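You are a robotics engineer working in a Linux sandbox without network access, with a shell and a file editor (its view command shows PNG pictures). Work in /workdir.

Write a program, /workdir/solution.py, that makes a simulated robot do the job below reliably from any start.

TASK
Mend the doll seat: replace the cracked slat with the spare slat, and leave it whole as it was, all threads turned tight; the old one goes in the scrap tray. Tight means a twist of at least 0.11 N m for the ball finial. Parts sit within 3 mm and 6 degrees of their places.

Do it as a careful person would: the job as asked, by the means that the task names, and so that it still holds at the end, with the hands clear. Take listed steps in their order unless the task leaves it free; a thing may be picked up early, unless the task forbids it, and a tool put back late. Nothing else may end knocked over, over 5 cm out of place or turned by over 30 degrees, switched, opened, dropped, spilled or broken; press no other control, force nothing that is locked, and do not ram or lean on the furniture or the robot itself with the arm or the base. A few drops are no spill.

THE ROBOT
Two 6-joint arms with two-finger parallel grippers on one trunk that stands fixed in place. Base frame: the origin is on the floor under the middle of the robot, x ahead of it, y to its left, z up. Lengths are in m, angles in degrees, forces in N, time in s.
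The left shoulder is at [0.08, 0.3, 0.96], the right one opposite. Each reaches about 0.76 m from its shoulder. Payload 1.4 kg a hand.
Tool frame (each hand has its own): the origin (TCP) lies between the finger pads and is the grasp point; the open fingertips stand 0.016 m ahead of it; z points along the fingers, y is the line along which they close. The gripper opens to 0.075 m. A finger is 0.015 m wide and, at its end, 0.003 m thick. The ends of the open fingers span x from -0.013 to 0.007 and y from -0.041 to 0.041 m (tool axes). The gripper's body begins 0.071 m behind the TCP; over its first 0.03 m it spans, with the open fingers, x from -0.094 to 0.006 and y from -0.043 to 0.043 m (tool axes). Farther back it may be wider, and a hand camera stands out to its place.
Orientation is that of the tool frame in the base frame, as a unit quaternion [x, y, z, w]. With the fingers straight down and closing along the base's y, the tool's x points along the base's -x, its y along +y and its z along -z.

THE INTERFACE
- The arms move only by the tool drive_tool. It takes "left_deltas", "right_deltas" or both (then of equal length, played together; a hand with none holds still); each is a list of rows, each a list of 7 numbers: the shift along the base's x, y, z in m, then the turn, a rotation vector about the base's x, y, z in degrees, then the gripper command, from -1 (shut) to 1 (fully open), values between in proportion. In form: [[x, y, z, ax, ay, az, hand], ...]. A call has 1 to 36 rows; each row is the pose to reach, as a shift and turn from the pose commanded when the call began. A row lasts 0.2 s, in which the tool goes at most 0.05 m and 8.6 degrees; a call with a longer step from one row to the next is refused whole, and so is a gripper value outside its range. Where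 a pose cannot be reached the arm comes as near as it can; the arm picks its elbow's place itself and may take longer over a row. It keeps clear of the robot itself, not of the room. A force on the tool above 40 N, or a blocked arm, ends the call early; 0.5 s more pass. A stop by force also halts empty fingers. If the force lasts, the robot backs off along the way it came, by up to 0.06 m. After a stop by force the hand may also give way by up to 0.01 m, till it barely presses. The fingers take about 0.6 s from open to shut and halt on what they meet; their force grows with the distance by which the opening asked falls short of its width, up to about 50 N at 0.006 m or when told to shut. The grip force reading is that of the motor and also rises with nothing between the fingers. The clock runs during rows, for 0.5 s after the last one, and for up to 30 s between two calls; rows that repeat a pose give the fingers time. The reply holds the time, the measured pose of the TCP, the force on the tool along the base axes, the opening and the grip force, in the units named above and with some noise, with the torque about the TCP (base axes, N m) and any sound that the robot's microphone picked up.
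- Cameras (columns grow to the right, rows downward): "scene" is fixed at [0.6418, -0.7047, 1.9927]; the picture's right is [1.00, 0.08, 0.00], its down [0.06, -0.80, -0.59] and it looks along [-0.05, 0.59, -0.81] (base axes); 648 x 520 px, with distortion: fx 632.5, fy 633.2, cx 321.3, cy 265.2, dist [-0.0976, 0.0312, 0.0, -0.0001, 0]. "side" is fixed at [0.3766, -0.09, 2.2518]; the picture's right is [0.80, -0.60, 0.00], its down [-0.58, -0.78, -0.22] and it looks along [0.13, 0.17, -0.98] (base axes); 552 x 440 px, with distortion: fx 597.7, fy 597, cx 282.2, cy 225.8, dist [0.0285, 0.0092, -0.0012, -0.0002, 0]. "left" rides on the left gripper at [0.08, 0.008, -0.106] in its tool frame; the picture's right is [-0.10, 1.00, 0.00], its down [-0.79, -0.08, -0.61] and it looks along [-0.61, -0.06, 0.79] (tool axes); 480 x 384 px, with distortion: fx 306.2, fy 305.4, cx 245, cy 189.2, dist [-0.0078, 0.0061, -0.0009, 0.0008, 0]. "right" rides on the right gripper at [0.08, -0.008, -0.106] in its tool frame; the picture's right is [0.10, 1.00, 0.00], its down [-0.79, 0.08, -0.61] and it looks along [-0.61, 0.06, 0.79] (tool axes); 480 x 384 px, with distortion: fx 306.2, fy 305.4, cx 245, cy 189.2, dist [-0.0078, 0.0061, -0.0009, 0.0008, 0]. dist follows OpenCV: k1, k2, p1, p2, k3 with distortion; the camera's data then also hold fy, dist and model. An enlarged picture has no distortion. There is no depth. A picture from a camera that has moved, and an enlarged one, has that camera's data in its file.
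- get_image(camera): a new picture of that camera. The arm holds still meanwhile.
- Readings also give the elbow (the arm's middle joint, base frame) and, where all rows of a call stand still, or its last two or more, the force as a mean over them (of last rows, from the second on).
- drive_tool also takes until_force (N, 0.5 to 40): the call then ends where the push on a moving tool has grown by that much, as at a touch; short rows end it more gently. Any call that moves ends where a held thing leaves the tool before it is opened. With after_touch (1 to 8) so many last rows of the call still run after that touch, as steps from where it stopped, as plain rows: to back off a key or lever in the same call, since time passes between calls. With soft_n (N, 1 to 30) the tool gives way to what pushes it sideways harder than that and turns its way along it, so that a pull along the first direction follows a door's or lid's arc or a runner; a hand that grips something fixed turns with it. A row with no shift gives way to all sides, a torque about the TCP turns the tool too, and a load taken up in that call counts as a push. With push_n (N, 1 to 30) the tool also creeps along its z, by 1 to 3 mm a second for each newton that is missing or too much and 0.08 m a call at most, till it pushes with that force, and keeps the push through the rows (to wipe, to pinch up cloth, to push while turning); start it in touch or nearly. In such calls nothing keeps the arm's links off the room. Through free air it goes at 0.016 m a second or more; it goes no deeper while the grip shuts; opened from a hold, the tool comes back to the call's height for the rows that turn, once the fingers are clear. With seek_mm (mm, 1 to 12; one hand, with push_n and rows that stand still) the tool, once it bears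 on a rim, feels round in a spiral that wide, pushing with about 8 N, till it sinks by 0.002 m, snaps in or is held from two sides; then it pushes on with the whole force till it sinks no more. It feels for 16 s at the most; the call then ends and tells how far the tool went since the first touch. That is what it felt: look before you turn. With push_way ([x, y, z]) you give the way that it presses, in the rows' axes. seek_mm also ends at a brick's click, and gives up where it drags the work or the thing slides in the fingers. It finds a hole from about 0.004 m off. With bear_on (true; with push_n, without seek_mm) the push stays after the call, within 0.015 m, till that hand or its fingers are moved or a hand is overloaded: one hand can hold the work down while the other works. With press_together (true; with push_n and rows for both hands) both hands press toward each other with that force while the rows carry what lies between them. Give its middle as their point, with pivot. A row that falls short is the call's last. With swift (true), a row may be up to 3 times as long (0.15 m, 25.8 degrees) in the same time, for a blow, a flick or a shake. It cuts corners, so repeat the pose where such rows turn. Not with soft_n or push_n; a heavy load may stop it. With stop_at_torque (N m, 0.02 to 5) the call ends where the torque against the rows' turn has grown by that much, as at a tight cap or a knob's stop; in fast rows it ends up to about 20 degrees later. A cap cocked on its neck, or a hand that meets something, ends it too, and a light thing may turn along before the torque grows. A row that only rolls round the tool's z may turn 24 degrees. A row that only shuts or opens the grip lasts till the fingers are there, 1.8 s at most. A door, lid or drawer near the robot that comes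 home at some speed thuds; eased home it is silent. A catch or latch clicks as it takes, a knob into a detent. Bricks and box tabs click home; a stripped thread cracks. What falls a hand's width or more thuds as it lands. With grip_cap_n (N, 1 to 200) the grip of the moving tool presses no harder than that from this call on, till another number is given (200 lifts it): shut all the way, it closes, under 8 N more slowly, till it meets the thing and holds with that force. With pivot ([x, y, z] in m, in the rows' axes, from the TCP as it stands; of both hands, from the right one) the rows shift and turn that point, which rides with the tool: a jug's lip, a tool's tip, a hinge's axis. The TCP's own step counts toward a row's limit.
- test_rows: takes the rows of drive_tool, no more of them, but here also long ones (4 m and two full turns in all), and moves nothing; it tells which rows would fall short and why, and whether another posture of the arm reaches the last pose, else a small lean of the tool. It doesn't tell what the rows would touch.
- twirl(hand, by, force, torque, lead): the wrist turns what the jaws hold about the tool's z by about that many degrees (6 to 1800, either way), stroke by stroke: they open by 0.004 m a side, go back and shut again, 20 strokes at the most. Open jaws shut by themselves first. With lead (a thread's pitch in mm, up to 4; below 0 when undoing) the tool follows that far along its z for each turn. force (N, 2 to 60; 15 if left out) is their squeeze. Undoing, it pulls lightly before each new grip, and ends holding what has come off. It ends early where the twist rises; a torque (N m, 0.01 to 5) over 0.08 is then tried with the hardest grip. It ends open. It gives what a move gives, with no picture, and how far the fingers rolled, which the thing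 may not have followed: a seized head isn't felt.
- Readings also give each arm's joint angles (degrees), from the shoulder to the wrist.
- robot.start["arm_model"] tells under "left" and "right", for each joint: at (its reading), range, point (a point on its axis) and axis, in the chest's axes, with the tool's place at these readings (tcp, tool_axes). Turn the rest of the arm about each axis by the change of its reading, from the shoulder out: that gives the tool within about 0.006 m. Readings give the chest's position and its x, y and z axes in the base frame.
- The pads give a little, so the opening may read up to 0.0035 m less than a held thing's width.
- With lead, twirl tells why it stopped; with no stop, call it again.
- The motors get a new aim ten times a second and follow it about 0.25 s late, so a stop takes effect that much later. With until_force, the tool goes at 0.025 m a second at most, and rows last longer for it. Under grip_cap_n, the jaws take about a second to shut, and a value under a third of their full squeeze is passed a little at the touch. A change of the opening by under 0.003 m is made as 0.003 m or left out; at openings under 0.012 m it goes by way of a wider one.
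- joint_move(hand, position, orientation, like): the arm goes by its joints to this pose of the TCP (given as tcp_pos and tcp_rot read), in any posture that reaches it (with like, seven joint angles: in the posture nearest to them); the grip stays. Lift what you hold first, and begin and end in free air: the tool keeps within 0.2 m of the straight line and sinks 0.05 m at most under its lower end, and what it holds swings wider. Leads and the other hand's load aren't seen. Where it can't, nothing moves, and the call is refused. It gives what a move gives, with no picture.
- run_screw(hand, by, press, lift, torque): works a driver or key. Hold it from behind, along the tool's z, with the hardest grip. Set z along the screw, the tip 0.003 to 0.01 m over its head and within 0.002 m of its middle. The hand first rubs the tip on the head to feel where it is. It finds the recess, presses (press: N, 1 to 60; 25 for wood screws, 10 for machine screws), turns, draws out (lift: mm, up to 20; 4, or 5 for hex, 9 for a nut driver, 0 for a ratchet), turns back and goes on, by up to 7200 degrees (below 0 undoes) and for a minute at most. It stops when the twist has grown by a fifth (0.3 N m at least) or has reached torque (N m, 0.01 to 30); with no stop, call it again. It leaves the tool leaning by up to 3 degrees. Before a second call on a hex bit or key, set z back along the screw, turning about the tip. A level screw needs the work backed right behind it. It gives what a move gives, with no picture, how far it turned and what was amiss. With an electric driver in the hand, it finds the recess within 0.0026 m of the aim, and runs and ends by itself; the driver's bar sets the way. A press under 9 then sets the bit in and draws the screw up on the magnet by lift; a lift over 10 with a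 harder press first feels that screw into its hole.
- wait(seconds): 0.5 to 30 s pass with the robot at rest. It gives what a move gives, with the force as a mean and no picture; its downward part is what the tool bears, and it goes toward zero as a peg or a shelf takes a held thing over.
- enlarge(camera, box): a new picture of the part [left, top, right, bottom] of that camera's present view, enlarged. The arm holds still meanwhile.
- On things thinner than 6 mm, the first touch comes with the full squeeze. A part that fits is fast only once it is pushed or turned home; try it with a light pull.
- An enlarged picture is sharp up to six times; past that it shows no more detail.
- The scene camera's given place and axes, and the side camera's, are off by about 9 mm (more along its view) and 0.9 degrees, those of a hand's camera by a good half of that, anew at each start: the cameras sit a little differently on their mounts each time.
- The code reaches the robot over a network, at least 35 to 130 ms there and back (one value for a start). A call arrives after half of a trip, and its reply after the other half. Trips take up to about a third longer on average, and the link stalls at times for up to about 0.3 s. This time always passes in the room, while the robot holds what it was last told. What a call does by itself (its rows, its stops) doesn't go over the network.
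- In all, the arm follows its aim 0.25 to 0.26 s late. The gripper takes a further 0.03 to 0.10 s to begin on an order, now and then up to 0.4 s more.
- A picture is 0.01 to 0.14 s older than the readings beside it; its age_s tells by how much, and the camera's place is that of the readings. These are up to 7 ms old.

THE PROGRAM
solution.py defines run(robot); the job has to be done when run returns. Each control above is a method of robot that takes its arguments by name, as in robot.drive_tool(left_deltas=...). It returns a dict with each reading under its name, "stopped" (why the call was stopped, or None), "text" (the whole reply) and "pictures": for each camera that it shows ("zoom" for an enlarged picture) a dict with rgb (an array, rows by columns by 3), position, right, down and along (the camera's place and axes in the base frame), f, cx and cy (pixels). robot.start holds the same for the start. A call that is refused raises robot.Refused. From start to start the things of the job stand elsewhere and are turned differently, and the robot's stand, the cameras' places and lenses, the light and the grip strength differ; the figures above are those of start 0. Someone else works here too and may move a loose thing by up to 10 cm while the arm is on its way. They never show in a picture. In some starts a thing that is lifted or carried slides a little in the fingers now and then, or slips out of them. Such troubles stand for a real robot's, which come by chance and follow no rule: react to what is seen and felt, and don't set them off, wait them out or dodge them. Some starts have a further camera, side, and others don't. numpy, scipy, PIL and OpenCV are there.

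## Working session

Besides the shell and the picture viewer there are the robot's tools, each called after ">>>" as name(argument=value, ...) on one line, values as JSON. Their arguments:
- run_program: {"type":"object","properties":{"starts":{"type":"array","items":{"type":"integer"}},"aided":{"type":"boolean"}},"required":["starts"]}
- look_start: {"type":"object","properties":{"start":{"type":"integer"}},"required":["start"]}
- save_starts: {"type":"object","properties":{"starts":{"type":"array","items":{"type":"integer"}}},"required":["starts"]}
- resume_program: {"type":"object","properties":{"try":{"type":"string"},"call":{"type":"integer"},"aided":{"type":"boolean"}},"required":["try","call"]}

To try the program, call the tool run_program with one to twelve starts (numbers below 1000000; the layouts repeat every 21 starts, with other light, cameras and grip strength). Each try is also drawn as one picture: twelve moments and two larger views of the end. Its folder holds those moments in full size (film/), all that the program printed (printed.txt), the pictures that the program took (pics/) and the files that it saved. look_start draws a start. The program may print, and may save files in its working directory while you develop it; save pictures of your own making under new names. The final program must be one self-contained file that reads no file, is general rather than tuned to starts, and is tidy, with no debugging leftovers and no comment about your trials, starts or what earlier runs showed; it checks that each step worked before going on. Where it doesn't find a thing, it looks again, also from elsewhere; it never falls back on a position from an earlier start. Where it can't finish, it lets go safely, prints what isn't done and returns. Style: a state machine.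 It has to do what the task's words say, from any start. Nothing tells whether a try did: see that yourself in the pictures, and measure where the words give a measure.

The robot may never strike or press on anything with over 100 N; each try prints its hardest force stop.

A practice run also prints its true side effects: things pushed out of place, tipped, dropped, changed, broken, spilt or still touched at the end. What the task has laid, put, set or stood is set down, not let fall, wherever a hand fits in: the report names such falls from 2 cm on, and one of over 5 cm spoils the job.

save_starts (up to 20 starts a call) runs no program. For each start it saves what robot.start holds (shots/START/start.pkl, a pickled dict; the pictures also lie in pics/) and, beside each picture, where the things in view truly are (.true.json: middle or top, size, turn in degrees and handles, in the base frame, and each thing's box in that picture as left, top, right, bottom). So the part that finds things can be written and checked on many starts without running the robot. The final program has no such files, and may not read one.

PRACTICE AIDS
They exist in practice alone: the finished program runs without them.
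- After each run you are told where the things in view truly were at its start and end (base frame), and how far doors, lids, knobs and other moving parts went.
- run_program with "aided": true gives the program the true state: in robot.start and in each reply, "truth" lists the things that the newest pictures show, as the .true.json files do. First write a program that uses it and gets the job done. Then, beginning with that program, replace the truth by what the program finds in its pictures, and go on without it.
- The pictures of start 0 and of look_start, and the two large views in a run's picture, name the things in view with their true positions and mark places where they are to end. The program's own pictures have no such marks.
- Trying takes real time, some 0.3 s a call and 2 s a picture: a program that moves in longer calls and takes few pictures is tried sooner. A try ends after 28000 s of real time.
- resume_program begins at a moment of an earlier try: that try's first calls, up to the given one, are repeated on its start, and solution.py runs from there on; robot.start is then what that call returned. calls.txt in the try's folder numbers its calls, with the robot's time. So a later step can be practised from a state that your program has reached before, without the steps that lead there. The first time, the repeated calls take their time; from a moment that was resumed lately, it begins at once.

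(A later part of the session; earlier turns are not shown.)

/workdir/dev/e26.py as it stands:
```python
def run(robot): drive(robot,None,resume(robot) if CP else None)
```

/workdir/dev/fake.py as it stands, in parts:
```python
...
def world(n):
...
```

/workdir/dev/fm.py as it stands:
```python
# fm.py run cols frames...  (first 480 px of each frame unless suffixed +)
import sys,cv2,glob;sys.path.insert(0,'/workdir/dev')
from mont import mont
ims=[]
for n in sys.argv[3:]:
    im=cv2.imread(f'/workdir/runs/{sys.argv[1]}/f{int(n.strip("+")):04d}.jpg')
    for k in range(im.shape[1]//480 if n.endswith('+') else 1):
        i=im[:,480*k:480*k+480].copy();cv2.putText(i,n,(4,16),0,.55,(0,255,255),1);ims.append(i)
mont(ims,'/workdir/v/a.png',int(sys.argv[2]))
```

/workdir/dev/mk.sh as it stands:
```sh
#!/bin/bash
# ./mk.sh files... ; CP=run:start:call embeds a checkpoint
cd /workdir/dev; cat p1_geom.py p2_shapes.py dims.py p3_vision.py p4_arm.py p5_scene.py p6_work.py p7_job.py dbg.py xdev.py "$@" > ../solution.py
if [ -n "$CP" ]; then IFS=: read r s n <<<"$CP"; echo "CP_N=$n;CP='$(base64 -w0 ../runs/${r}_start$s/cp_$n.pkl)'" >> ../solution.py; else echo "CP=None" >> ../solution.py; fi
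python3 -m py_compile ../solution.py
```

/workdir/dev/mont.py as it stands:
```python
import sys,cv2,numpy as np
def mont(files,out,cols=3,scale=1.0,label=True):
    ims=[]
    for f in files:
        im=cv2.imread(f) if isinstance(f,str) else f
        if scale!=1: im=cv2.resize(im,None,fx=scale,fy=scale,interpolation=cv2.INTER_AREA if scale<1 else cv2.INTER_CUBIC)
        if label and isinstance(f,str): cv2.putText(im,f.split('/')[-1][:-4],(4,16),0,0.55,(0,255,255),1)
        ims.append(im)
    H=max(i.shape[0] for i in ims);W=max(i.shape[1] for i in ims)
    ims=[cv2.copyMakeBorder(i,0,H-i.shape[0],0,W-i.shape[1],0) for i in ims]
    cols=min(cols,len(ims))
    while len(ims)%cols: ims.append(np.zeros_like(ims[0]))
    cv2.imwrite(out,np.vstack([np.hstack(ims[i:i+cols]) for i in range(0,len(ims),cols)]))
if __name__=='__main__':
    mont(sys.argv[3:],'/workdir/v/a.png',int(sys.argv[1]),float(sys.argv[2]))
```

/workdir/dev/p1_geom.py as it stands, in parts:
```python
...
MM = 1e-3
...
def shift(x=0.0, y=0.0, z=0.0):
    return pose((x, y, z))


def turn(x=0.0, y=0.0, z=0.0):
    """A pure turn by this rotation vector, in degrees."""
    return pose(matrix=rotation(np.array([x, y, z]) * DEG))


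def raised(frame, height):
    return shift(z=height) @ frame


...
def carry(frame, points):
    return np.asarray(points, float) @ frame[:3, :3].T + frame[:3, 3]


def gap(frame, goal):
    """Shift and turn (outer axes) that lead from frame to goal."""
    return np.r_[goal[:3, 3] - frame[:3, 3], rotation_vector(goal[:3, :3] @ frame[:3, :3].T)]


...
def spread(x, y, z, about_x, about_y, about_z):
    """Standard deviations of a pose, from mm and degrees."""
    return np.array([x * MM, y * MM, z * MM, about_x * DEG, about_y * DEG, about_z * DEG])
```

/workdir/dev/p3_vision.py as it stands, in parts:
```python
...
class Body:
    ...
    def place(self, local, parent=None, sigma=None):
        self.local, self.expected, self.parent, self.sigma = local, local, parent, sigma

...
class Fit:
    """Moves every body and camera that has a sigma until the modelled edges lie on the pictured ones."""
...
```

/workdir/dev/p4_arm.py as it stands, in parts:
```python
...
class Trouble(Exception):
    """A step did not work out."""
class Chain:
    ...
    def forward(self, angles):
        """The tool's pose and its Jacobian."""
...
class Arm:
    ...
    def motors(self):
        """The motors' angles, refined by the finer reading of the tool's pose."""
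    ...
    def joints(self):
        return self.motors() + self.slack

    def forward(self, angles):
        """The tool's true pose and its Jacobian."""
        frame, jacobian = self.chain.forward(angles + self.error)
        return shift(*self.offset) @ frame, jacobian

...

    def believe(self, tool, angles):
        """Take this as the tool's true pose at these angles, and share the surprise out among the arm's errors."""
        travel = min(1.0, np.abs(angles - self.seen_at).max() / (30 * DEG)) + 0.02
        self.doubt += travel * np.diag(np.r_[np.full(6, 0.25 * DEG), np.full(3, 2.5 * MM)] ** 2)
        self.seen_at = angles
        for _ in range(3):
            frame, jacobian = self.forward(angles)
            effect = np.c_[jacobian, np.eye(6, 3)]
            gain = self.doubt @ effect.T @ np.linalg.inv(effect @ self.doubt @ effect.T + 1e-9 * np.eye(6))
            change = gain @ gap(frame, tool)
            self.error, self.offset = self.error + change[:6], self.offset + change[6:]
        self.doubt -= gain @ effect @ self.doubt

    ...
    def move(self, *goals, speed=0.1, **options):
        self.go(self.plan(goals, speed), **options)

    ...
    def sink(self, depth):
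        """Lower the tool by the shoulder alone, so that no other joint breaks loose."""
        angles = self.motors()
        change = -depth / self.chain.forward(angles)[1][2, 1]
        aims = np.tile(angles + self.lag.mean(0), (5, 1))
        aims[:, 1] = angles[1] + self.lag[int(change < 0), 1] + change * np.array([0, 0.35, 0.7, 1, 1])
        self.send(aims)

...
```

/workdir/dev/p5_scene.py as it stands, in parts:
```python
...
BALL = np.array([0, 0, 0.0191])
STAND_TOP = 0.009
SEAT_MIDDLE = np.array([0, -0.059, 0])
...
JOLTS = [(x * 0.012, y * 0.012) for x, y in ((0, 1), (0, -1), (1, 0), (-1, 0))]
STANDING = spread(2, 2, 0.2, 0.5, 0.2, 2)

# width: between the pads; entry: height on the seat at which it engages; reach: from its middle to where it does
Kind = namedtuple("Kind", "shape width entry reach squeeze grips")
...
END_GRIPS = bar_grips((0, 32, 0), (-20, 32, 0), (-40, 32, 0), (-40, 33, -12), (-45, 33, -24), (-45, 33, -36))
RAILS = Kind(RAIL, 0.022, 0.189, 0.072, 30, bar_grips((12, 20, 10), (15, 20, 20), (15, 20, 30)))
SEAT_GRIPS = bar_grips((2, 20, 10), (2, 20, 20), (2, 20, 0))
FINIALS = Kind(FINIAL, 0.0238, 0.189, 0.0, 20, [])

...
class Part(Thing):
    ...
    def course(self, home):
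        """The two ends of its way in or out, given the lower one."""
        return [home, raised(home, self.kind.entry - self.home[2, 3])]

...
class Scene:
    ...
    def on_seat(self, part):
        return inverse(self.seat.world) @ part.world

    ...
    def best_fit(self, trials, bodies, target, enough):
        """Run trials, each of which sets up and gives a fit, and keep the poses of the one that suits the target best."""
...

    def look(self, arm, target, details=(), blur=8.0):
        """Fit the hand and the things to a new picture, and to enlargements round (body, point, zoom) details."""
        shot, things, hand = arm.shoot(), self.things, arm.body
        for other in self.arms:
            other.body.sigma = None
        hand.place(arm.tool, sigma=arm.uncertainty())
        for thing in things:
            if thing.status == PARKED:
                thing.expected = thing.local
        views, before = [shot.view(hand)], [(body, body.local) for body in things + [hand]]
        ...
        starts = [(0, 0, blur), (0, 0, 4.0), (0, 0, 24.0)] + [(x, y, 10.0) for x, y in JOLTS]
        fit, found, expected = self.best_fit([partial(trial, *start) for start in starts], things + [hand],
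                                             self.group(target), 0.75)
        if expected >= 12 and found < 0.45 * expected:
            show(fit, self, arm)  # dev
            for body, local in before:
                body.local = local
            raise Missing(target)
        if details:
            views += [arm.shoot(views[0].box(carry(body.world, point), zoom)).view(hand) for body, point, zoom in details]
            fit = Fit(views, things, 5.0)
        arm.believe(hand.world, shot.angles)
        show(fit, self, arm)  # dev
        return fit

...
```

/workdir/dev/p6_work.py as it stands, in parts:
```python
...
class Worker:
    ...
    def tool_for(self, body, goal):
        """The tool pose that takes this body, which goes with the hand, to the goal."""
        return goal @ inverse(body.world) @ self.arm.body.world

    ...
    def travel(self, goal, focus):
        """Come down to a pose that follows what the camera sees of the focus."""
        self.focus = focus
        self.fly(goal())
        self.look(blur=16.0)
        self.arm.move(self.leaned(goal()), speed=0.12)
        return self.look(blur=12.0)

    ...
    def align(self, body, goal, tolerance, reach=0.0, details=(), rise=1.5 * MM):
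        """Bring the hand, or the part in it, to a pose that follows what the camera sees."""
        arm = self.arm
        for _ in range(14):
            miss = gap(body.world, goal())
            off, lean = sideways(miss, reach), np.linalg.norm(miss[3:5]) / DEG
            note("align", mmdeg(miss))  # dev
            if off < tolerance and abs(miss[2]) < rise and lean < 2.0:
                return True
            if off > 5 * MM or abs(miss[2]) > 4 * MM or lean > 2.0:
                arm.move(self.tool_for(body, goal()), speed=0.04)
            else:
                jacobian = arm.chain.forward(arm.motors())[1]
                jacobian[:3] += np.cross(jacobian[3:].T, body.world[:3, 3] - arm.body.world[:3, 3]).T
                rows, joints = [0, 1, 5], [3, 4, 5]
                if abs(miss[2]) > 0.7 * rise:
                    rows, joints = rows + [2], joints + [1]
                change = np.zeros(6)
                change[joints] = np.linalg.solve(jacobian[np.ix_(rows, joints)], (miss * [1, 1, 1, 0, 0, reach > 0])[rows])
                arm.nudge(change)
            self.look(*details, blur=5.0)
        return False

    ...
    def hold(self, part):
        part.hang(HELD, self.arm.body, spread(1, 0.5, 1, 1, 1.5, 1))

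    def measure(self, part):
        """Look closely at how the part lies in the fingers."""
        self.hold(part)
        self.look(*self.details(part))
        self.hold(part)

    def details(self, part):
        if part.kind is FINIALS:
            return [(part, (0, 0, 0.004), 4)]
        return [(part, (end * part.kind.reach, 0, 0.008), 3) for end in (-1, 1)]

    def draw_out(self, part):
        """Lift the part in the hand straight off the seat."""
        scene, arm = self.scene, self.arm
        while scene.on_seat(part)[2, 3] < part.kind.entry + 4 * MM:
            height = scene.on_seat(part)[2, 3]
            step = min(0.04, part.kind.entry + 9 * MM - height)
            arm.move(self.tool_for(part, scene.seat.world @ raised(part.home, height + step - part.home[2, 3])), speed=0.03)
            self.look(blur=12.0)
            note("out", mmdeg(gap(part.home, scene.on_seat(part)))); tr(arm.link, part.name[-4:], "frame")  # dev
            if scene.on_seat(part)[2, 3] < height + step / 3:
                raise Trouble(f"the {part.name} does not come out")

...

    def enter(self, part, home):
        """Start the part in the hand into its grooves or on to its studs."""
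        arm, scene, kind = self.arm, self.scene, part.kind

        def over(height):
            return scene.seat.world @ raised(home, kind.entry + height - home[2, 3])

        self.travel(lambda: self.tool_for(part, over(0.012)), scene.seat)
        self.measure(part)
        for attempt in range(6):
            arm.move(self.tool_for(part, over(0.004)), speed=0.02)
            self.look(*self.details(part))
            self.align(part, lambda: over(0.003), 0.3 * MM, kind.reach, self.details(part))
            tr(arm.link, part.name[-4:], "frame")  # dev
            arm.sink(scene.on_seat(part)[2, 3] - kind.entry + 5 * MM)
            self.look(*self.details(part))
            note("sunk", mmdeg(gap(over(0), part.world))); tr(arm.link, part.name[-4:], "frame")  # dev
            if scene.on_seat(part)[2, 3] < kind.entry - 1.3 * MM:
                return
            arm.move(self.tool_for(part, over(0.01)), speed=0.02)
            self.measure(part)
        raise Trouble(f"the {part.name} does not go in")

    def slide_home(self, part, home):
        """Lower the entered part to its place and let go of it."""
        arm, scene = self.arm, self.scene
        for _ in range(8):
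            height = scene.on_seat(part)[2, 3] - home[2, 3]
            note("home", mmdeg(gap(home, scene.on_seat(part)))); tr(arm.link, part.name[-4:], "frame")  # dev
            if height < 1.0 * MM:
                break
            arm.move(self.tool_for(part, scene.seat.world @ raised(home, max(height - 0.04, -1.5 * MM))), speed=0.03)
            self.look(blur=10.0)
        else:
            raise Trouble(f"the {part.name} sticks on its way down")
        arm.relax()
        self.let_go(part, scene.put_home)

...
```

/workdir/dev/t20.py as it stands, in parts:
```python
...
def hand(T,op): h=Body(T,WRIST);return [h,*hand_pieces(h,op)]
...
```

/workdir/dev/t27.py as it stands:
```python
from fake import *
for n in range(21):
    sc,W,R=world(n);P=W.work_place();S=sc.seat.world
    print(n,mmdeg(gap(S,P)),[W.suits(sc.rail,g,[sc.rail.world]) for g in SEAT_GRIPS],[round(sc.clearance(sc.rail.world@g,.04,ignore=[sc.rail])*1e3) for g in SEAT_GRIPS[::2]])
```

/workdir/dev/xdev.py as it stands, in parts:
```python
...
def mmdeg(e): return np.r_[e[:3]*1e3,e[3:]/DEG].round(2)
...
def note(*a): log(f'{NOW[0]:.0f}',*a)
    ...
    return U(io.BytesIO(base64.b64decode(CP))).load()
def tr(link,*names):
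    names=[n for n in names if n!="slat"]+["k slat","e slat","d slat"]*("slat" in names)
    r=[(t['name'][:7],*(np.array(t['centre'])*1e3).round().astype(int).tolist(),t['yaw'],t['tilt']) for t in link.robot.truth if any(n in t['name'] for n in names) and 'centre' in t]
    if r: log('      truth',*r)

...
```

```bash
cd /workdir/runs/029_start8; grep -v "look#" log.txt | cut -c1-230 | head -120
```

```text
## cp 451 fetch spare slat t=827.7
839 align [ 1.81  0.21 -3.79  0.15 -0.3  -0.28]
841 align [ 0.35 -0.45  1.27 -0.17 -0.22 -0.  ]
## cp 464 park spare slat t=845.6
846 place [  0. 122.   9.   0.   0.   0.]
860 sink 5.0
861 sink 0.2
862 down [ 1.31 -1.28  2.13  0.6   0.74 -0.75]
      truth ('spare s', 332, 421, 748, -47.0, 2) ('back sl', 386, 417, 737, -49.0, 0) ('back sl', 419, 443, 737, -49.0, 0) ('cracked', 613, -130, 741, 124.0, 180)
## cp 482 fetch spare slat t=865.7
875 align [ 3.04  1.36 -3.   -0.1  -0.49 -0.16]
882 align [ 0.35  0.07 -2.9  -0.22 -0.1  -0.29]
884 align [-0.57  0.39  0.62  0.01  0.04  0.2 ]
## cp 502 fit spare slat t=889.0
902 align [  3.35  -2.16 -12.87   0.81  -4.19  -0.34]
904 align [  1.47  -2.   -10.97   1.35   2.61  -0.59]
906 align [-1.15 -0.64  1.89 -0.69  0.42  0.94]
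914 align [ 0.01 -0.99  0.62  0.39 -0.7  -0.78]
921 align [-1.42 -1.59  0.94 -0.09 -0.26 -0.35]
928 align [-0.65 -1.67  0.2   0.16 -0.42 -0.15]
935 align [-0.38 -0.32 -0.1   0.25  0.07  0.64]
942 align [-0.25 -0.82  0.28  0.87 -1.01 -0.91]
949 align [-0.31 -0.29 -0.42  0.35  0.33  0.76]
956 align [-0.02 -0.77  0.09  1.1  -1.06 -0.91]
963 align [-0.21 -0.35 -0.72  0.49  0.07  0.63]
970 align [-0.5  -0.7   0.29  1.38 -0.7  -1.02]
977 align [-0.21 -0.52 -1.02  0.57 -0.12  0.69]
984 align [-1.46  0.79 -0.23  1.98  0.48  0.02]
      truth ('doll se', 369, 44, 815, -6.0, 0) ('spare s', 373, 103, 902, -6.0, 15) ('back sl', 386, 417, 737, -49.0, 0) ('back sl', 419, 443, 737, -49.0, 0) ('cracked', 613, -130, 741, 124.0, 180)
989 sunk [ 0.7   1.13 -5.78  1.14  1.64  1.12]
      truth ('doll se', 369, 45, 815, -6.0, 0) ('spare s', 373, 103, 894, -6.0, 16) ('back sl', 386, 417, 737, -49.0, 0) ('back sl', 419, 443, 737, -49.0, 0) ('cracked', 613, -130, 741, 124.0, 180)
989 home [ 0.54  1.29 96.23  0.99  1.72  1.14]
      truth ('doll se', 369, 45, 815, -6.0, 0) ('spare s', 373, 103, 894, -6.0, 16) ('back sl', 386, 417, 737, -49.0, 0) ('back sl', 419, 443, 737, -49.0, 0) ('cracked', 613, -130, 741, 124.0, 180)
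993 home [ 3.39  0.3  56.    1.26 -2.59 -0.75]
      truth ('doll se', 368, 44, 815, -6.0, 0) ('spare s', 371, 103, 851, -6.0, 35) ('back sl', 386, 417, 737, -49.0, 0) ('back sl', 419, 443, 737, -49.0, 0) ('cracked', 613, -130, 741, 124.0, 180)
996 home [ 2.81  0.   40.65  0.48 -1.93 -0.47]
      truth ('doll se', 368, 44, 815, -6.0, 0) ('spare s', 370, 104, 835, -6.0, 35) ('back sl', 386, 417, 737, -49.0, 0) ('back sl', 419, 443, 737, -49.0, 0) ('cracked', 613, -130, 741, 124.0, 180)
998 home [ 5.23 -0.31 26.95 -0.01 -1.94  0.1 ]
      truth ('doll se', 368, 44, 815, -6.0, 0) ('spare s', 374, 102, 826, -6.0, 24) ('back sl', 386, 417, 737, -49.0, 0) ('back sl', 419, 443, 737, -49.0, 0) ('cracked', 613, -130, 741, 124.0, 180)
1001 home [ 5.58 -0.36 25.66 -0.03 -2.01  0.14]
      truth ('doll se', 368, 44, 815, -6.0, 0) ('spare s', 374, 102, 826, -6.0, 24) ('back sl', 386, 417, 737, -49.0, 0) ('back sl', 419, 443, 737, -49.0, 0) ('cracked', 613, -130, 741, 124.0, 180)
1004 home [ 5.88 -0.47 24.78 -0.13 -2.13  0.17]
      truth ('doll se', 369, 44, 815, -6.0, 0) ('spare s', 374, 102, 826, -6.0, 24) ('back sl', 386, 417, 737, -49.0, 0) ('back sl', 419, 443, 737, -49.0, 0) ('cracked', 613, -130, 741, 124.0, 180)
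1006 home [ 5.89 -0.51 24.74 -0.18 -2.14  0.2 ]
      truth ('doll se', 369, 44, 815, -6.0, 0) ('spare s', 374, 102, 826, -6.0, 24) ('back sl', 386, 417, 737, -49.0, 0) ('back sl', 419, 443, 737, -49.0, 0) ('cracked', 613, -130, 741, 124.0, 180)
1009 home [ 5.9  -0.58 24.71 -0.22 -2.13  0.21]
      truth ('doll se', 369, 44, 815, -6.0, 0) ('spare s', 374, 102, 826, -6.0, 24) ('back sl', 386, 417, 737, -49.0, 0) ('back sl', 419, 443, 737, -49.0, 0) ('cracked', 613, -130, 741, 124.0, 180)
EXC Traceback (most recent call last):
  File "solution.py", line 1865, in drive
    checkpoint(j,tag);st[0](*st[1:])
                      ~~~~~^^^^^^^^^
  File "solution.py", line 1751, in fit
    self.left.slide_home(part, home)
    ~~~~~~~~~~~~~~~~~~~~^^^^^^^^^^^^
  File "solution.py", line 1505, in slide_home
    raise Trouble(f"the {part.name} sticks on its way down")
<run_path>.Trouble: the spare slat sticks on its way down
```

```bash
cd /workdir/runs/029_start8; sed -n '/cp 482/,/^921/p' log.txt | cut -c1-200; python3 /workdir/dev/fm.py 029_start8 3 500 502 506 508 511+ 515+ 520+ 2>&1 | tail -1; ls f05[012]*
```

```text
## cp 482 fetch spare slat t=865.7
      look#487 [-1.5 -1.5  0.8 -0.7 -0.4 -2.3] seat [379. 107.] -4 seat:93/105 stand:82/83 middle:41/42 topsla:41/41 toprai:46/47 firstf:12/12 second:12/13 spares:38/38
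      look#489 [-1.6 -1.4  0.9 -0.8 -0.3 -2.2] seat [379. 106.] -4 seat:49/52 stand:56/67 middle:45/48 topsla:78/81 toprai:74/76 second:17/18 spares:92/93
875 align [ 3.04  1.36 -3.   -0.1  -0.49 -0.16]
      look#496 [-1.6 -1.3  0.9 -0.8 -0.3 -2.2] seat [379. 105.] -4 seat:53/55 stand:69/79 middle:43/46 topsla:77/79 toprai:75/77 second:17/17 spares:91/92
882 align [ 0.35  0.07 -2.9  -0.22 -0.1  -0.29]
      look#498 [-1.7 -1.3  0.9 -0.8 -0.3 -2.2] seat [380. 105.] -4 seat:29/32 stand:59/67 middle:40/41 topsla:53/56 toprai:40/41 second:9/11 spares:58/59
884 align [-0.57  0.39  0.62  0.01  0.04  0.2 ]
      look#500 [-1.6 -1.3  0.9 -0.7 -0.3 -2.2] seat [380. 105.] -4 seat:26/29 stand:62/72 middle:52/55 topsla:68/69 toprai:42/43 second:17/17 spares:28/28
      look#502 [-1.7 -1.4  0.8 -0.8 -0.5 -2.2] seat [379. 105.] -4 seat:50/53 stand:53/72 middle:60/60 topsla:88/90 toprai:77/79 second:15/15 spares:31/32
## cp 502 fit spare slat t=889.0
      look#505 [-0.9 -1.6  0.4 -1.1  0.2 -2.1] seat [378. 108.] -5 seat:76/77 tray:122/124 spares:31/32
      look#507 [-1.  -1.6  0.5 -1.   0.  -2. ] seat [378. 108.] -5 seat:107/116 tray:122/126 spares:25/30
      look#510 [-1.  -1.6  0.5 -1.1 -0.  -2. ] seat [377. 108.] -5 seat:296/356 tray:157/186 spares:145/158
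      look#514 [-0.9 -1.6  0.5 -1.1  0.  -2.1] seat [377. 109.] -5 seat:347/410 tray:164/188 spares:121/150
902 align [  3.35  -2.16 -12.87   0.81  -4.19  -0.34]
      look#518 [-0.9 -1.6  0.5 -1.1  0.  -2.2] seat [377. 108.] -5 seat:349/427 tray:154/168 spares:74/128
904 align [  1.47  -2.   -10.97   1.35   2.61  -0.59]
      look#522 [-1.2 -1.7  0.3 -1.2 -0.3 -2.3] seat [376. 109.] -5 seat:353/434 tray:155/185 spares:64/106
906 align [-1.15 -0.64  1.89 -0.69  0.42  0.94]
      look#531 [-1.3 -1.6  0.4 -1.2 -0.3 -2.2] seat [376. 109.] -4 seat:352/429 tray:149/182 spares:74/122
914 align [ 0.01 -0.99  0.62  0.39 -0.7  -0.78]
      look#540 [-1.2 -1.7  0.4 -1.2 -0.4 -2.4] seat [376. 109.] -5 seat:350/438 tray:155/180 spares:75/111
921 align [-1.42 -1.59  0.94 -0.09 -0.26 -0.35]
TypeError: 'NoneType' object is not subscriptable
f0500.jpg
f0502.jpg
f0505.jpg
f0507.jpg
f0510.jpg
f0514.jpg
f0518.jpg
f0522.jpg
```

```bash
python3 /workdir/dev/fm.py 029_start8 3 510+ 514+ 522+
```

```text
(no output)
```

View /workdir/v/a.png

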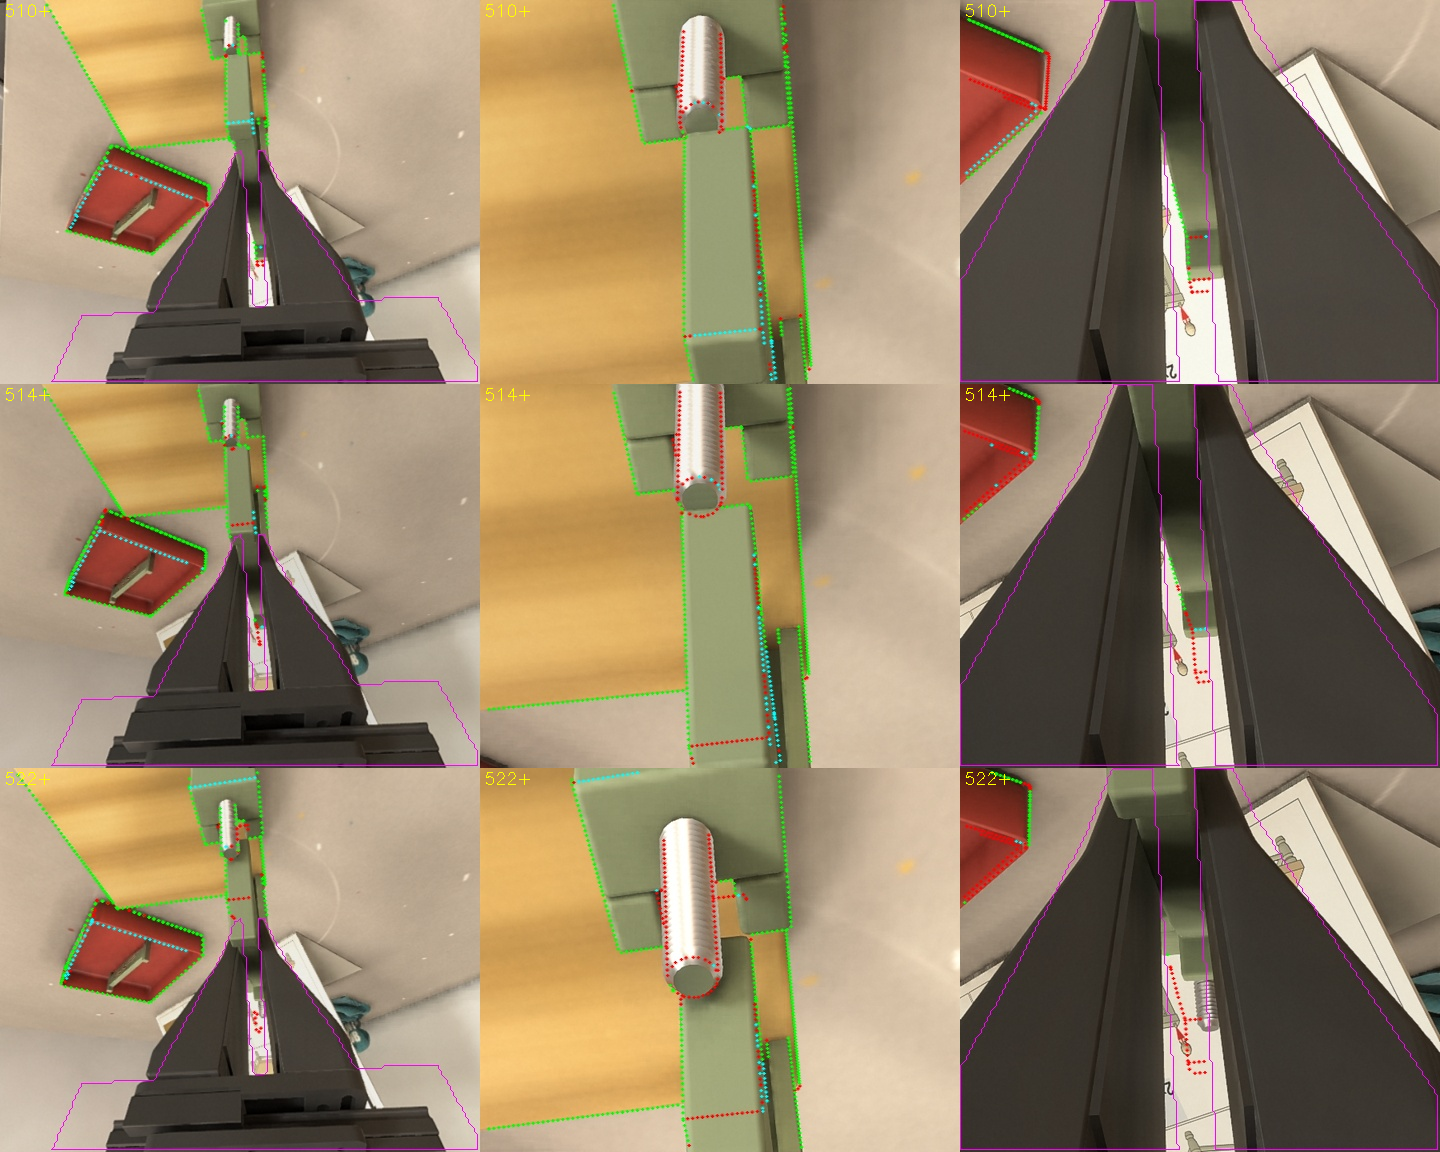

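```bash
cd /workdir/dev; python3 - <<'E'
s=open('p5_scene.py').read()
s=s.replace("raised(home, self.kind.entry - self.home[2, 3])","raised(home, STUD_TOP - self.home[2, 3])")
s=s.replace("STAND_TOP = 0.009","STAND_TOP, STUD_TOP = 0.009, 0.189")
s=s.replace("Kind(RAIL, 0.022, 0.189,","Kind(RAIL, 0.022, STUD_TOP,").replace("Kind(FINIAL, 0.0238, 0.189,","Kind(FINIAL, 0.0238, STUD_TOP,")
s=s.replace('''    def look(self, arm, target, details=(), blur=8.0):
        """Fit the hand and the things to a new picture, and to enlargements round (body, point, zoom) details."""''','''    def look(self, arm, target, details=(), blur=8.0, loose=None):
        """Fit the hand and the things to a new picture, and to enlargements round (body, point, zoom) details.

        A loose part is one that may have swivelled between the pads."""''')
s=s.replace('''        if details:
            views +=''','''        if loose:
            gripped = loose.local

            def swivel(angle):
                loose.place(shift(z=0.008) @ turn(y=angle) @ shift(z=-0.008) @ gripped, hand, SLIDING)
                return Fit(views, things, 5.0)

            self.best_fit([partial(swivel, angle) for angle in (0, 6, -6, 12, -12, 20, -20)], things + [hand], [loose], 2)
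            note("swivel", mmdeg(gap(gripped, loose.local)))  # dev
            loose.expected = loose.local
        if details:
            views +=''')
s=s.replace("STANDING = spread(2, 2, 0.2, 0.5, 0.2, 2)","STANDING = spread(2, 2, 0.2, 0.5, 0.2, 2)\nGRIPPED, SLIDING = spread(1, 0.5, 1, 1, 1.5, 1), spread(2, 0.5, 2, 1, 3, 1)")
open('p5_scene.py','w').write(s)
s=open('p6_work.py').read()
s=s.replace("self.arm.body, spread(1, 0.5, 1, 1, 1.5, 1))","self.arm.body, GRIPPED)")
s=s.replace('''        self.look(*self.details(part))
        self.hold(part)
''','''        self.scene.look(self.arm, self.focus, self.details(part), loose=part)
        self.hold(part)
''')
s=s.replace('''        while scene.on_seat(part)[2, 3] < part.kind.entry + 4 * MM:''','''        while scene.on_seat(part)[2, 3] < STUD_TOP + 2 * MM:''')
s=s.replace("step = min(0.04, part.kind.entry + 9 * MM - height)","step = min(0.04, STUD_TOP + 8 * MM - height)")
s=s.replace('''        self.travel(lambda: self.tool_for(part, over(0.012)), scene.seat)
        self.measure(part)
        for attempt in range(6):
            arm.move(self.tool_for(part, over(0.004)), speed=0.02)
            self.look(*self.details(part))
''','''        clear = STUD_TOP - kind.entry + 0.007
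        self.travel(lambda: self.tool_for(part, over(clear + 0.007)), scene.seat)
        self.measure(part)
        for attempt in range(6):
            self.align(part, lambda: over(clear), 1.5 * MM, kind.reach, rise=3 * MM)
            arm.move(self.tool_for(part, over(0.004)), speed=0.02)
            self.measure(part)
''').replace("arm.move(self.tool_for(part, over(0.01)), speed=0.02)","arm.move(self.tool_for(part, over(clear)), speed=0.02)")
open('p6_work.py','w').write(s)
s=open('xdev.py').read()
s=s.replace("def tr(link,*names):\n    names=[n for n in names if n!=\"slat\"]+[\"k slat\",\"e slat\",\"d slat\"]*(\"slat\" in names)","def tr(link,*names):\n    near=np.array(link.readings['left_tcp_pos'])")
s=s.replace("if any(n in t['name'] for n in names) and 'centre' in t]","if any(n in t['name'] for n in names) and 'centre' in t and 'stand' not in t['name'] and ('slat' not in names or np.linalg.norm(t['centre']-near)<.06 or 'frame' in t['name'])]")
open('xdev.py','w').write(s)
E
./mk.sh e26.py; python3 t27.py | cut -c1-50 | grep -v "0. 0. 0. 0. 0. 0."; CP=029:8:502 ./mk.sh e26.py
```

```text
14 [-18.51   7.58   0.     0.     0.     0.  ] [Tr
17 [-34.14  17.27   0.     0.     0.    18.  ] [Tr
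20 [-17.15  18.46   0.     0.     0.    10.  ] [Tr
```

>>> resume_program(try="029_start8", call=502, aided=true)

```text
start 8: the program ran to its end; ended at 945 s after 52 calls; force stops 0; side effects: dc slat0 is still touched; picture: runs/030_start8/film.png
truly, at the start (base frame, m): doll seat frame middle [0.371, 0.044, 0.815], turned -8.0 degrees; spare slat middle [0.217, 0.318, 0.746], turned -47.0 degrees; back slat middle [0.379, 0.103, 0.835], turned -8.0 degrees; back slat middle [0.379, 0.103, 0.869], turned -8.0 degrees; top rail middle [0.379, 0.103, 0.903], turned -8.0 degrees; ball finial middle [0.308, 0.113, 0.916], turned -8.0 degrees; ball finial middle [0.451, 0.092, 0.916], turned -8.0 degrees; cracked slat middle [0.379, 0.103, 0.801], turned -8.0 degrees; scrap top [0.601, -0.12, 0.724], turned -50.0 degrees; slat stand middle [0.239, 0.339, 0.73], turned -47.0 degrees; scrap tray middle [0.601, -0.12, 0.737], turned -50.0 degrees
truly, at the end (base frame, m): doll seat frame middle [0.366, 0.047, 0.815], turned -6.0 degrees; spare slat middle [0.371, 0.105, 0.826], turned -6.0 degrees; back slat middle [0.386, 0.417, 0.737], turned -49.0 degrees; back slat middle [0.419, 0.443, 0.737], turned -49.0 degrees; top rail middle [0.45, 0.47, 0.736], turned -49.0 degrees; ball finial middle [0.364, 0.331, 0.744], turned 74.0 degrees; ball finial middle [0.316, 0.289, 0.744], turned 76.0 degrees; cracked slat middle [0.613, -0.13, 0.741], turned 124.0 degrees; scrap top [0.601, -0.12, 0.724], turned -50.0 degrees; slat stand middle [0.239, 0.339, 0.73], turned -47.0 degrees; scrap tray middle [0.601, -0.12, 0.737], turned -50.0 degrees
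EXC Trouble('the spare slat sticks on its way down')
```

```bash
cd /workdir/runs/030_start8; grep -v "look#" log.txt | cut -c1-150 | head -120
```

```text
## cp 502 fit spare slat t=889.0
898 swivel [ 0.66 -0.08  1.37  0.03  1.67  0.06]
898 align [-1.57 -0.87 -3.67 -0.96 -1.33  0.17]
906 align [ 0.46 -0.32 -0.9  -0.83 -2.15 -0.08]
907 align [-0.47  0.37  0.95 -0.14 -0.1   0.07]
910 swivel [-0.18  0.01  0.23 -0.01 -0.07 -0.05]
910 align [-0.37 -0.01  0.31 -0.05  0.29  0.01]
914 align [ 0.15 -0.25  0.59 -0.13  0.08  0.03]
918 align [ 0.15 -0.17  0.52 -0.12  0.08  0.01]
      truth ('doll se', 370, 46, 815, -6.0, 0) ('spare s', 374, 105, 907, -6.0, 1)
920 sunk [-0.99  0.74 -2.81  0.6   0.67 -0.01]
      truth ('doll se', 370, 46, 815, -6.0, 0) ('spare s', 373, 105, 902, -6.0, 1)
920 home [-1.08  0.68 99.21  0.54  0.72 -0.  ]
      truth ('doll se', 370, 46, 815, -6.0, 0) ('spare s', 373, 105, 902, -6.0, 1)
924 home [ 3.83 -0.06 88.73 -0.28 -1.12 -0.15]
      truth ('doll se', 370, 46, 815, -6.0, 0) ('spare s', 375, 105, 888, -6.0, 14)
927 home [ 4.37 -0.66 88.28 -1.01 -3.95  0.24]
      truth ('doll se', 370, 46, 815, -6.0, 0) ('spare s', 375, 105, 888, -6.0, 14)
930 home [ 4.39 -0.76 88.17 -1.07 -2.88  0.18]
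      truth ('doll se', 370, 46, 815, -6.0, 0) ('spare s', 375, 105, 887, -6.0, 14)
933 home [ 4.19 -0.75 87.92 -1.15 -2.8   0.24]
      truth ('doll se', 370, 46, 815, -6.0, 0) ('spare s', 375, 105, 887, -6.0, 15)
936 home [ 3.8  -0.51 88.38 -1.31 -2.87  0.19]
      truth ('doll se', 370, 46, 815, -6.0, 0) ('spare s', 375, 105, 887, -6.0, 15)
938 home [ 3.68 -0.54 88.16 -1.38 -2.99  0.19]
      truth ('doll se', 370, 46, 815, -6.0, 0) ('spare s', 374, 105, 887, -6.0, 15)
942 home [ 3.69 -0.3  43.25 -0.24  0.56 -0.39]
      truth ('doll se', 366, 47, 815, -6.0, 0) ('spare s', 369, 106, 841, -6.0, 35)
EXC Traceback (most recent call last):
  File "solution.py", line 1880, in drive
    checkpoint(j,tag);st[0](*st[1:])
                      ~~~~~^^^^^^^^^
  File "solution.py", line 1766, in fit
    self.left.slide_home(part, home)
    ~~~~~~~~~~~~~~~~~~~~^^^^^^^^^^^^
  File "solution.py", line 1520, in slide_home
    raise Trouble(f"the {part.name} sticks on its way down")
<run_path>.Trouble: the spare slat sticks on its way down
```

```bash
cd /workdir/dev; python3 - <<'E'
s=open('p6_work.py').read()
a=s.index("    def enter(self");b=s.index("    def slide_home(self")
s=s[:a]+'''    def enter(self, part, home):
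        """Start the part in the hand into its grooves or on to its studs."""
        arm, scene, kind = self.arm, self.scene, part.kind

        def over(height):
            return scene.seat.world @ raised(home, kind.entry + height - home[2, 3])

        def poised():
            """Just over the entry, off to the side by as much as sinking will swing it in."""
            swing = arm.jacobian(part.world[:3, 3])[:3, 1]
            return shift(*swing[:2] / swing[2] * (scene.on_seat(part)[2, 3] - kind.entry)) @ over(0.003)

        clear = STUD_TOP - kind.entry + 0.007
        self.travel(lambda: self.tool_for(part, over(clear + 0.007)), scene.seat)
        self.measure(part)
        for attempt in range(6):
            self.align(part, lambda: over(clear), 1.5 * MM, kind.reach, rise=3 * MM)
            arm.move(self.tool_for(part, over(0.004)), speed=0.02)
            self.measure(part)
            self.align(part, poised, 0.3 * MM, kind.reach, self.details(part))
            tr(arm.link, part.name[-4:], "frame")  # dev
            arm.sink(scene.on_seat(part)[2, 3] - kind.entry + 5 * MM)
            self.measure(part)
            ends = carry(scene.on_seat(part), [(-kind.reach, 0, 0), (kind.reach, 0, 0)])
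            note("sunk", mmdeg(gap(over(0), part.world)), (ends[:, 2] - kind.entry) * 1e3); tr(arm.link, part.name[-4:], "frame")  # dev
            if ends[:, 2].max() < kind.entry - 1.5 * MM:
                return
            arm.move(raised(arm.tool, 0.008), speed=0.02)
            arm.move(self.tool_for(part, over(clear)), speed=0.02)
            self.measure(part)
        raise Trouble(f"the {part.name} does not go in")

'''+s[b:]
s=s.replace('''                jacobian = arm.chain.forward(arm.motors())[1]
                jacobian[:3] += np.cross(jacobian[3:].T, body.world[:3, 3] - arm.body.world[:3, 3]).T
''','''                jacobian = arm.jacobian(body.world[:3, 3])
''')
open('p6_work.py','w').write(s)
s=open('p4_arm.py').read()
s=s.replace('''    def believe(self''','''    def jacobian(self, point):
        """How each joint shifts and turns a thing at this point that goes with the hand."""
        frame, jacobian = self.forward(self.joints())
        jacobian[:3] += np.cross(jacobian[3:].T, point - frame[:3, 3]).T
        return jacobian

    def believe(self''')
open('p4_arm.py','w').write(s)
E
CP=029:8:502 ./mk.sh e26.py
```

```text
(no output)
```

>>> resume_program(try="029_start8", call=502, aided=true)

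```text
start 8: the program ran to its end; ended at 946 s after 50 calls; force stops 0; side effects: dc slat0 is still touched; picture: runs/031_start8/film.png
truly, at the start (base frame, m): doll seat frame middle [0.371, 0.044, 0.815], turned -8.0 degrees; spare slat middle [0.217, 0.318, 0.746], turned -47.0 degrees; back slat middle [0.379, 0.103, 0.835], turned -8.0 degrees; back slat middle [0.379, 0.103, 0.869], turned -8.0 degrees; top rail middle [0.379, 0.103, 0.903], turned -8.0 degrees; ball finial middle [0.308, 0.113, 0.916], turned -8.0 degrees; ball finial middle [0.451, 0.092, 0.916], turned -8.0 degrees; cracked slat middle [0.379, 0.103, 0.801], turned -8.0 degrees; scrap top [0.601, -0.12, 0.724], turned -50.0 degrees; slat stand middle [0.239, 0.339, 0.73], turned -47.0 degrees; scrap tray middle [0.601, -0.12, 0.737], turned -50.0 degrees
truly, at the end (base frame, m): doll seat frame middle [0.37, 0.046, 0.815], turned -6.0 degrees; spare slat middle [0.375, 0.105, 0.887], turned -6.0 degrees; back slat middle [0.386, 0.417, 0.737], turned -49.0 degrees; back slat middle [0.419, 0.443, 0.737], turned -49.0 degrees; top rail middle [0.45, 0.47, 0.736], turned -49.0 degrees; ball finial middle [0.364, 0.331, 0.744], turned 74.0 degrees; ball finial middle [0.316, 0.289, 0.744], turned 76.0 degrees; cracked slat middle [0.613, -0.13, 0.741], turned 124.0 degrees; scrap top [0.601, -0.12, 0.724], turned -50.0 degrees; slat stand middle [0.239, 0.339, 0.73], turned -47.0 degrees; scrap tray middle [0.601, -0.12, 0.737], turned -50.0 degrees
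EXC Trouble('the spare slat sticks on its way down')
```

```bash
cd /workdir/runs/031_start8; grep -v "look#" log.txt | cut -c1-130 | head -150
```

```text
## cp 502 fit spare slat t=889.0
898 swivel [ 2.18 -0.04  1.56  0.07  3.9   0.11]
898 align [-1.37 -0.9  -2.05 -1.1  -2.3   0.13]
901 align [ 0.41 -1.07 -0.57  0.14  0.08 -0.43]
908 align [ 0.07 -0.04 -0.34  0.3   0.19 -0.13]
910 swivel [-0.2  -0.04  0.29  0.01 -0.07 -0.01]
910 align [-0.61 -0.82  1.78  0.05 -0.05 -0.2 ]
918 align [ 0.04 -0.12 -0.12  0.29  0.1   0.06]
      truth ('doll se', 370, 46, 815, -6.0, 0) ('spare s', 374, 105, 907, -6.0, 1)
921 swivel [-0.55 -0.06  0.54 -0.02 -0.23 -0.02]
921 sunk [-0.36  0.46 -3.18  0.29  0.93 -0.02] [-2.14 -4.2 ]
      truth ('doll se', 370, 46, 815, -6.0, 0) ('spare s', 373, 105, 902, -6.0, 2)
921 home [-0.43  0.46 98.83  0.21  0.95 -0.01]
      truth ('doll se', 370, 46, 815, -6.0, 0) ('spare s', 373, 105, 902, -6.0, 2)
925 home [ 4.78  0.01 89.39 -0.11 -1.25  0.18]
      truth ('doll se', 370, 46, 815, -6.0, 0) ('spare s', 375, 105, 889, -6.0, 13)
928 home [ 4.99 -0.48 89.71 -1.04 -3.44  0.36]
      truth ('doll se', 370, 46, 815, -6.0, 0) ('spare s', 375, 105, 888, -6.0, 13)
931 home [ 5.23 -0.68 89.26 -0.76 -2.92  0.2 ]
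      truth ('doll se', 370, 46, 815, -6.0, 0) ('spare s', 375, 105, 888, -6.0, 14)
934 home [ 4.93 -0.82 89.1  -0.84 -3.87  0.02]
      truth ('doll se', 370, 46, 815, -6.0, 0) ('spare s', 375, 105, 888, -6.0, 14)
937 home [ 5.01 -0.94 88.68 -0.96 -3.92  0.14]
      truth ('doll se', 370, 46, 815, -6.0, 0) ('spare s', 375, 105, 888, -6.0, 14)
940 home [ 4.77 -0.87 88.62 -1.02 -3.54  0.11]
      truth ('doll se', 370, 46, 815, -6.0, 0) ('spare s', 375, 105, 887, -6.0, 14)
942 home [ 4.91 -1.01 88.12 -1.04 -3.6   0.21]
      truth ('doll se', 370, 46, 815, -6.0, 0) ('spare s', 375, 105, 887, -6.0, 14)
EXC Traceback (most recent call last):
  File "solution.py", line 1892, in drive
    checkpoint(j,tag);st[0](*st[1:])
                      ~~~~~^^^^^^^^^
  File "solution.py", line 1778, in fit
    self.left.slide_home(part, home)
    ~~~~~~~~~~~~~~~~~~~~^^^^^^^^^^^^
  File "solution.py", line 1532, in slide_home
    raise Trouble(f"the {part.name} sticks on its way down")
<run_path>.Trouble: the spare slat sticks on its way down
```

```bash
cd /workdir/runs/031_start8; ls f05*; python3 /workdir/dev/fm.py 031_start8 3 $(grep -B1 "^918 align\|^921 sunk" log.txt | grep -o "look#[0-9]*" | sed 's/look#//;s/$/+/')
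```

```text
f0505.jpg
f0507.jpg
f0510.jpg
f0512.jpg
f0519.jpg
f0523.jpg
f0532.jpg
f0536.jpg
f0538.jpg
f0540.jpg
f0542.jpg
f0544.jpg
f0546.jpg
f0548.jpg
f0550.jpg
f0552.jpg
```

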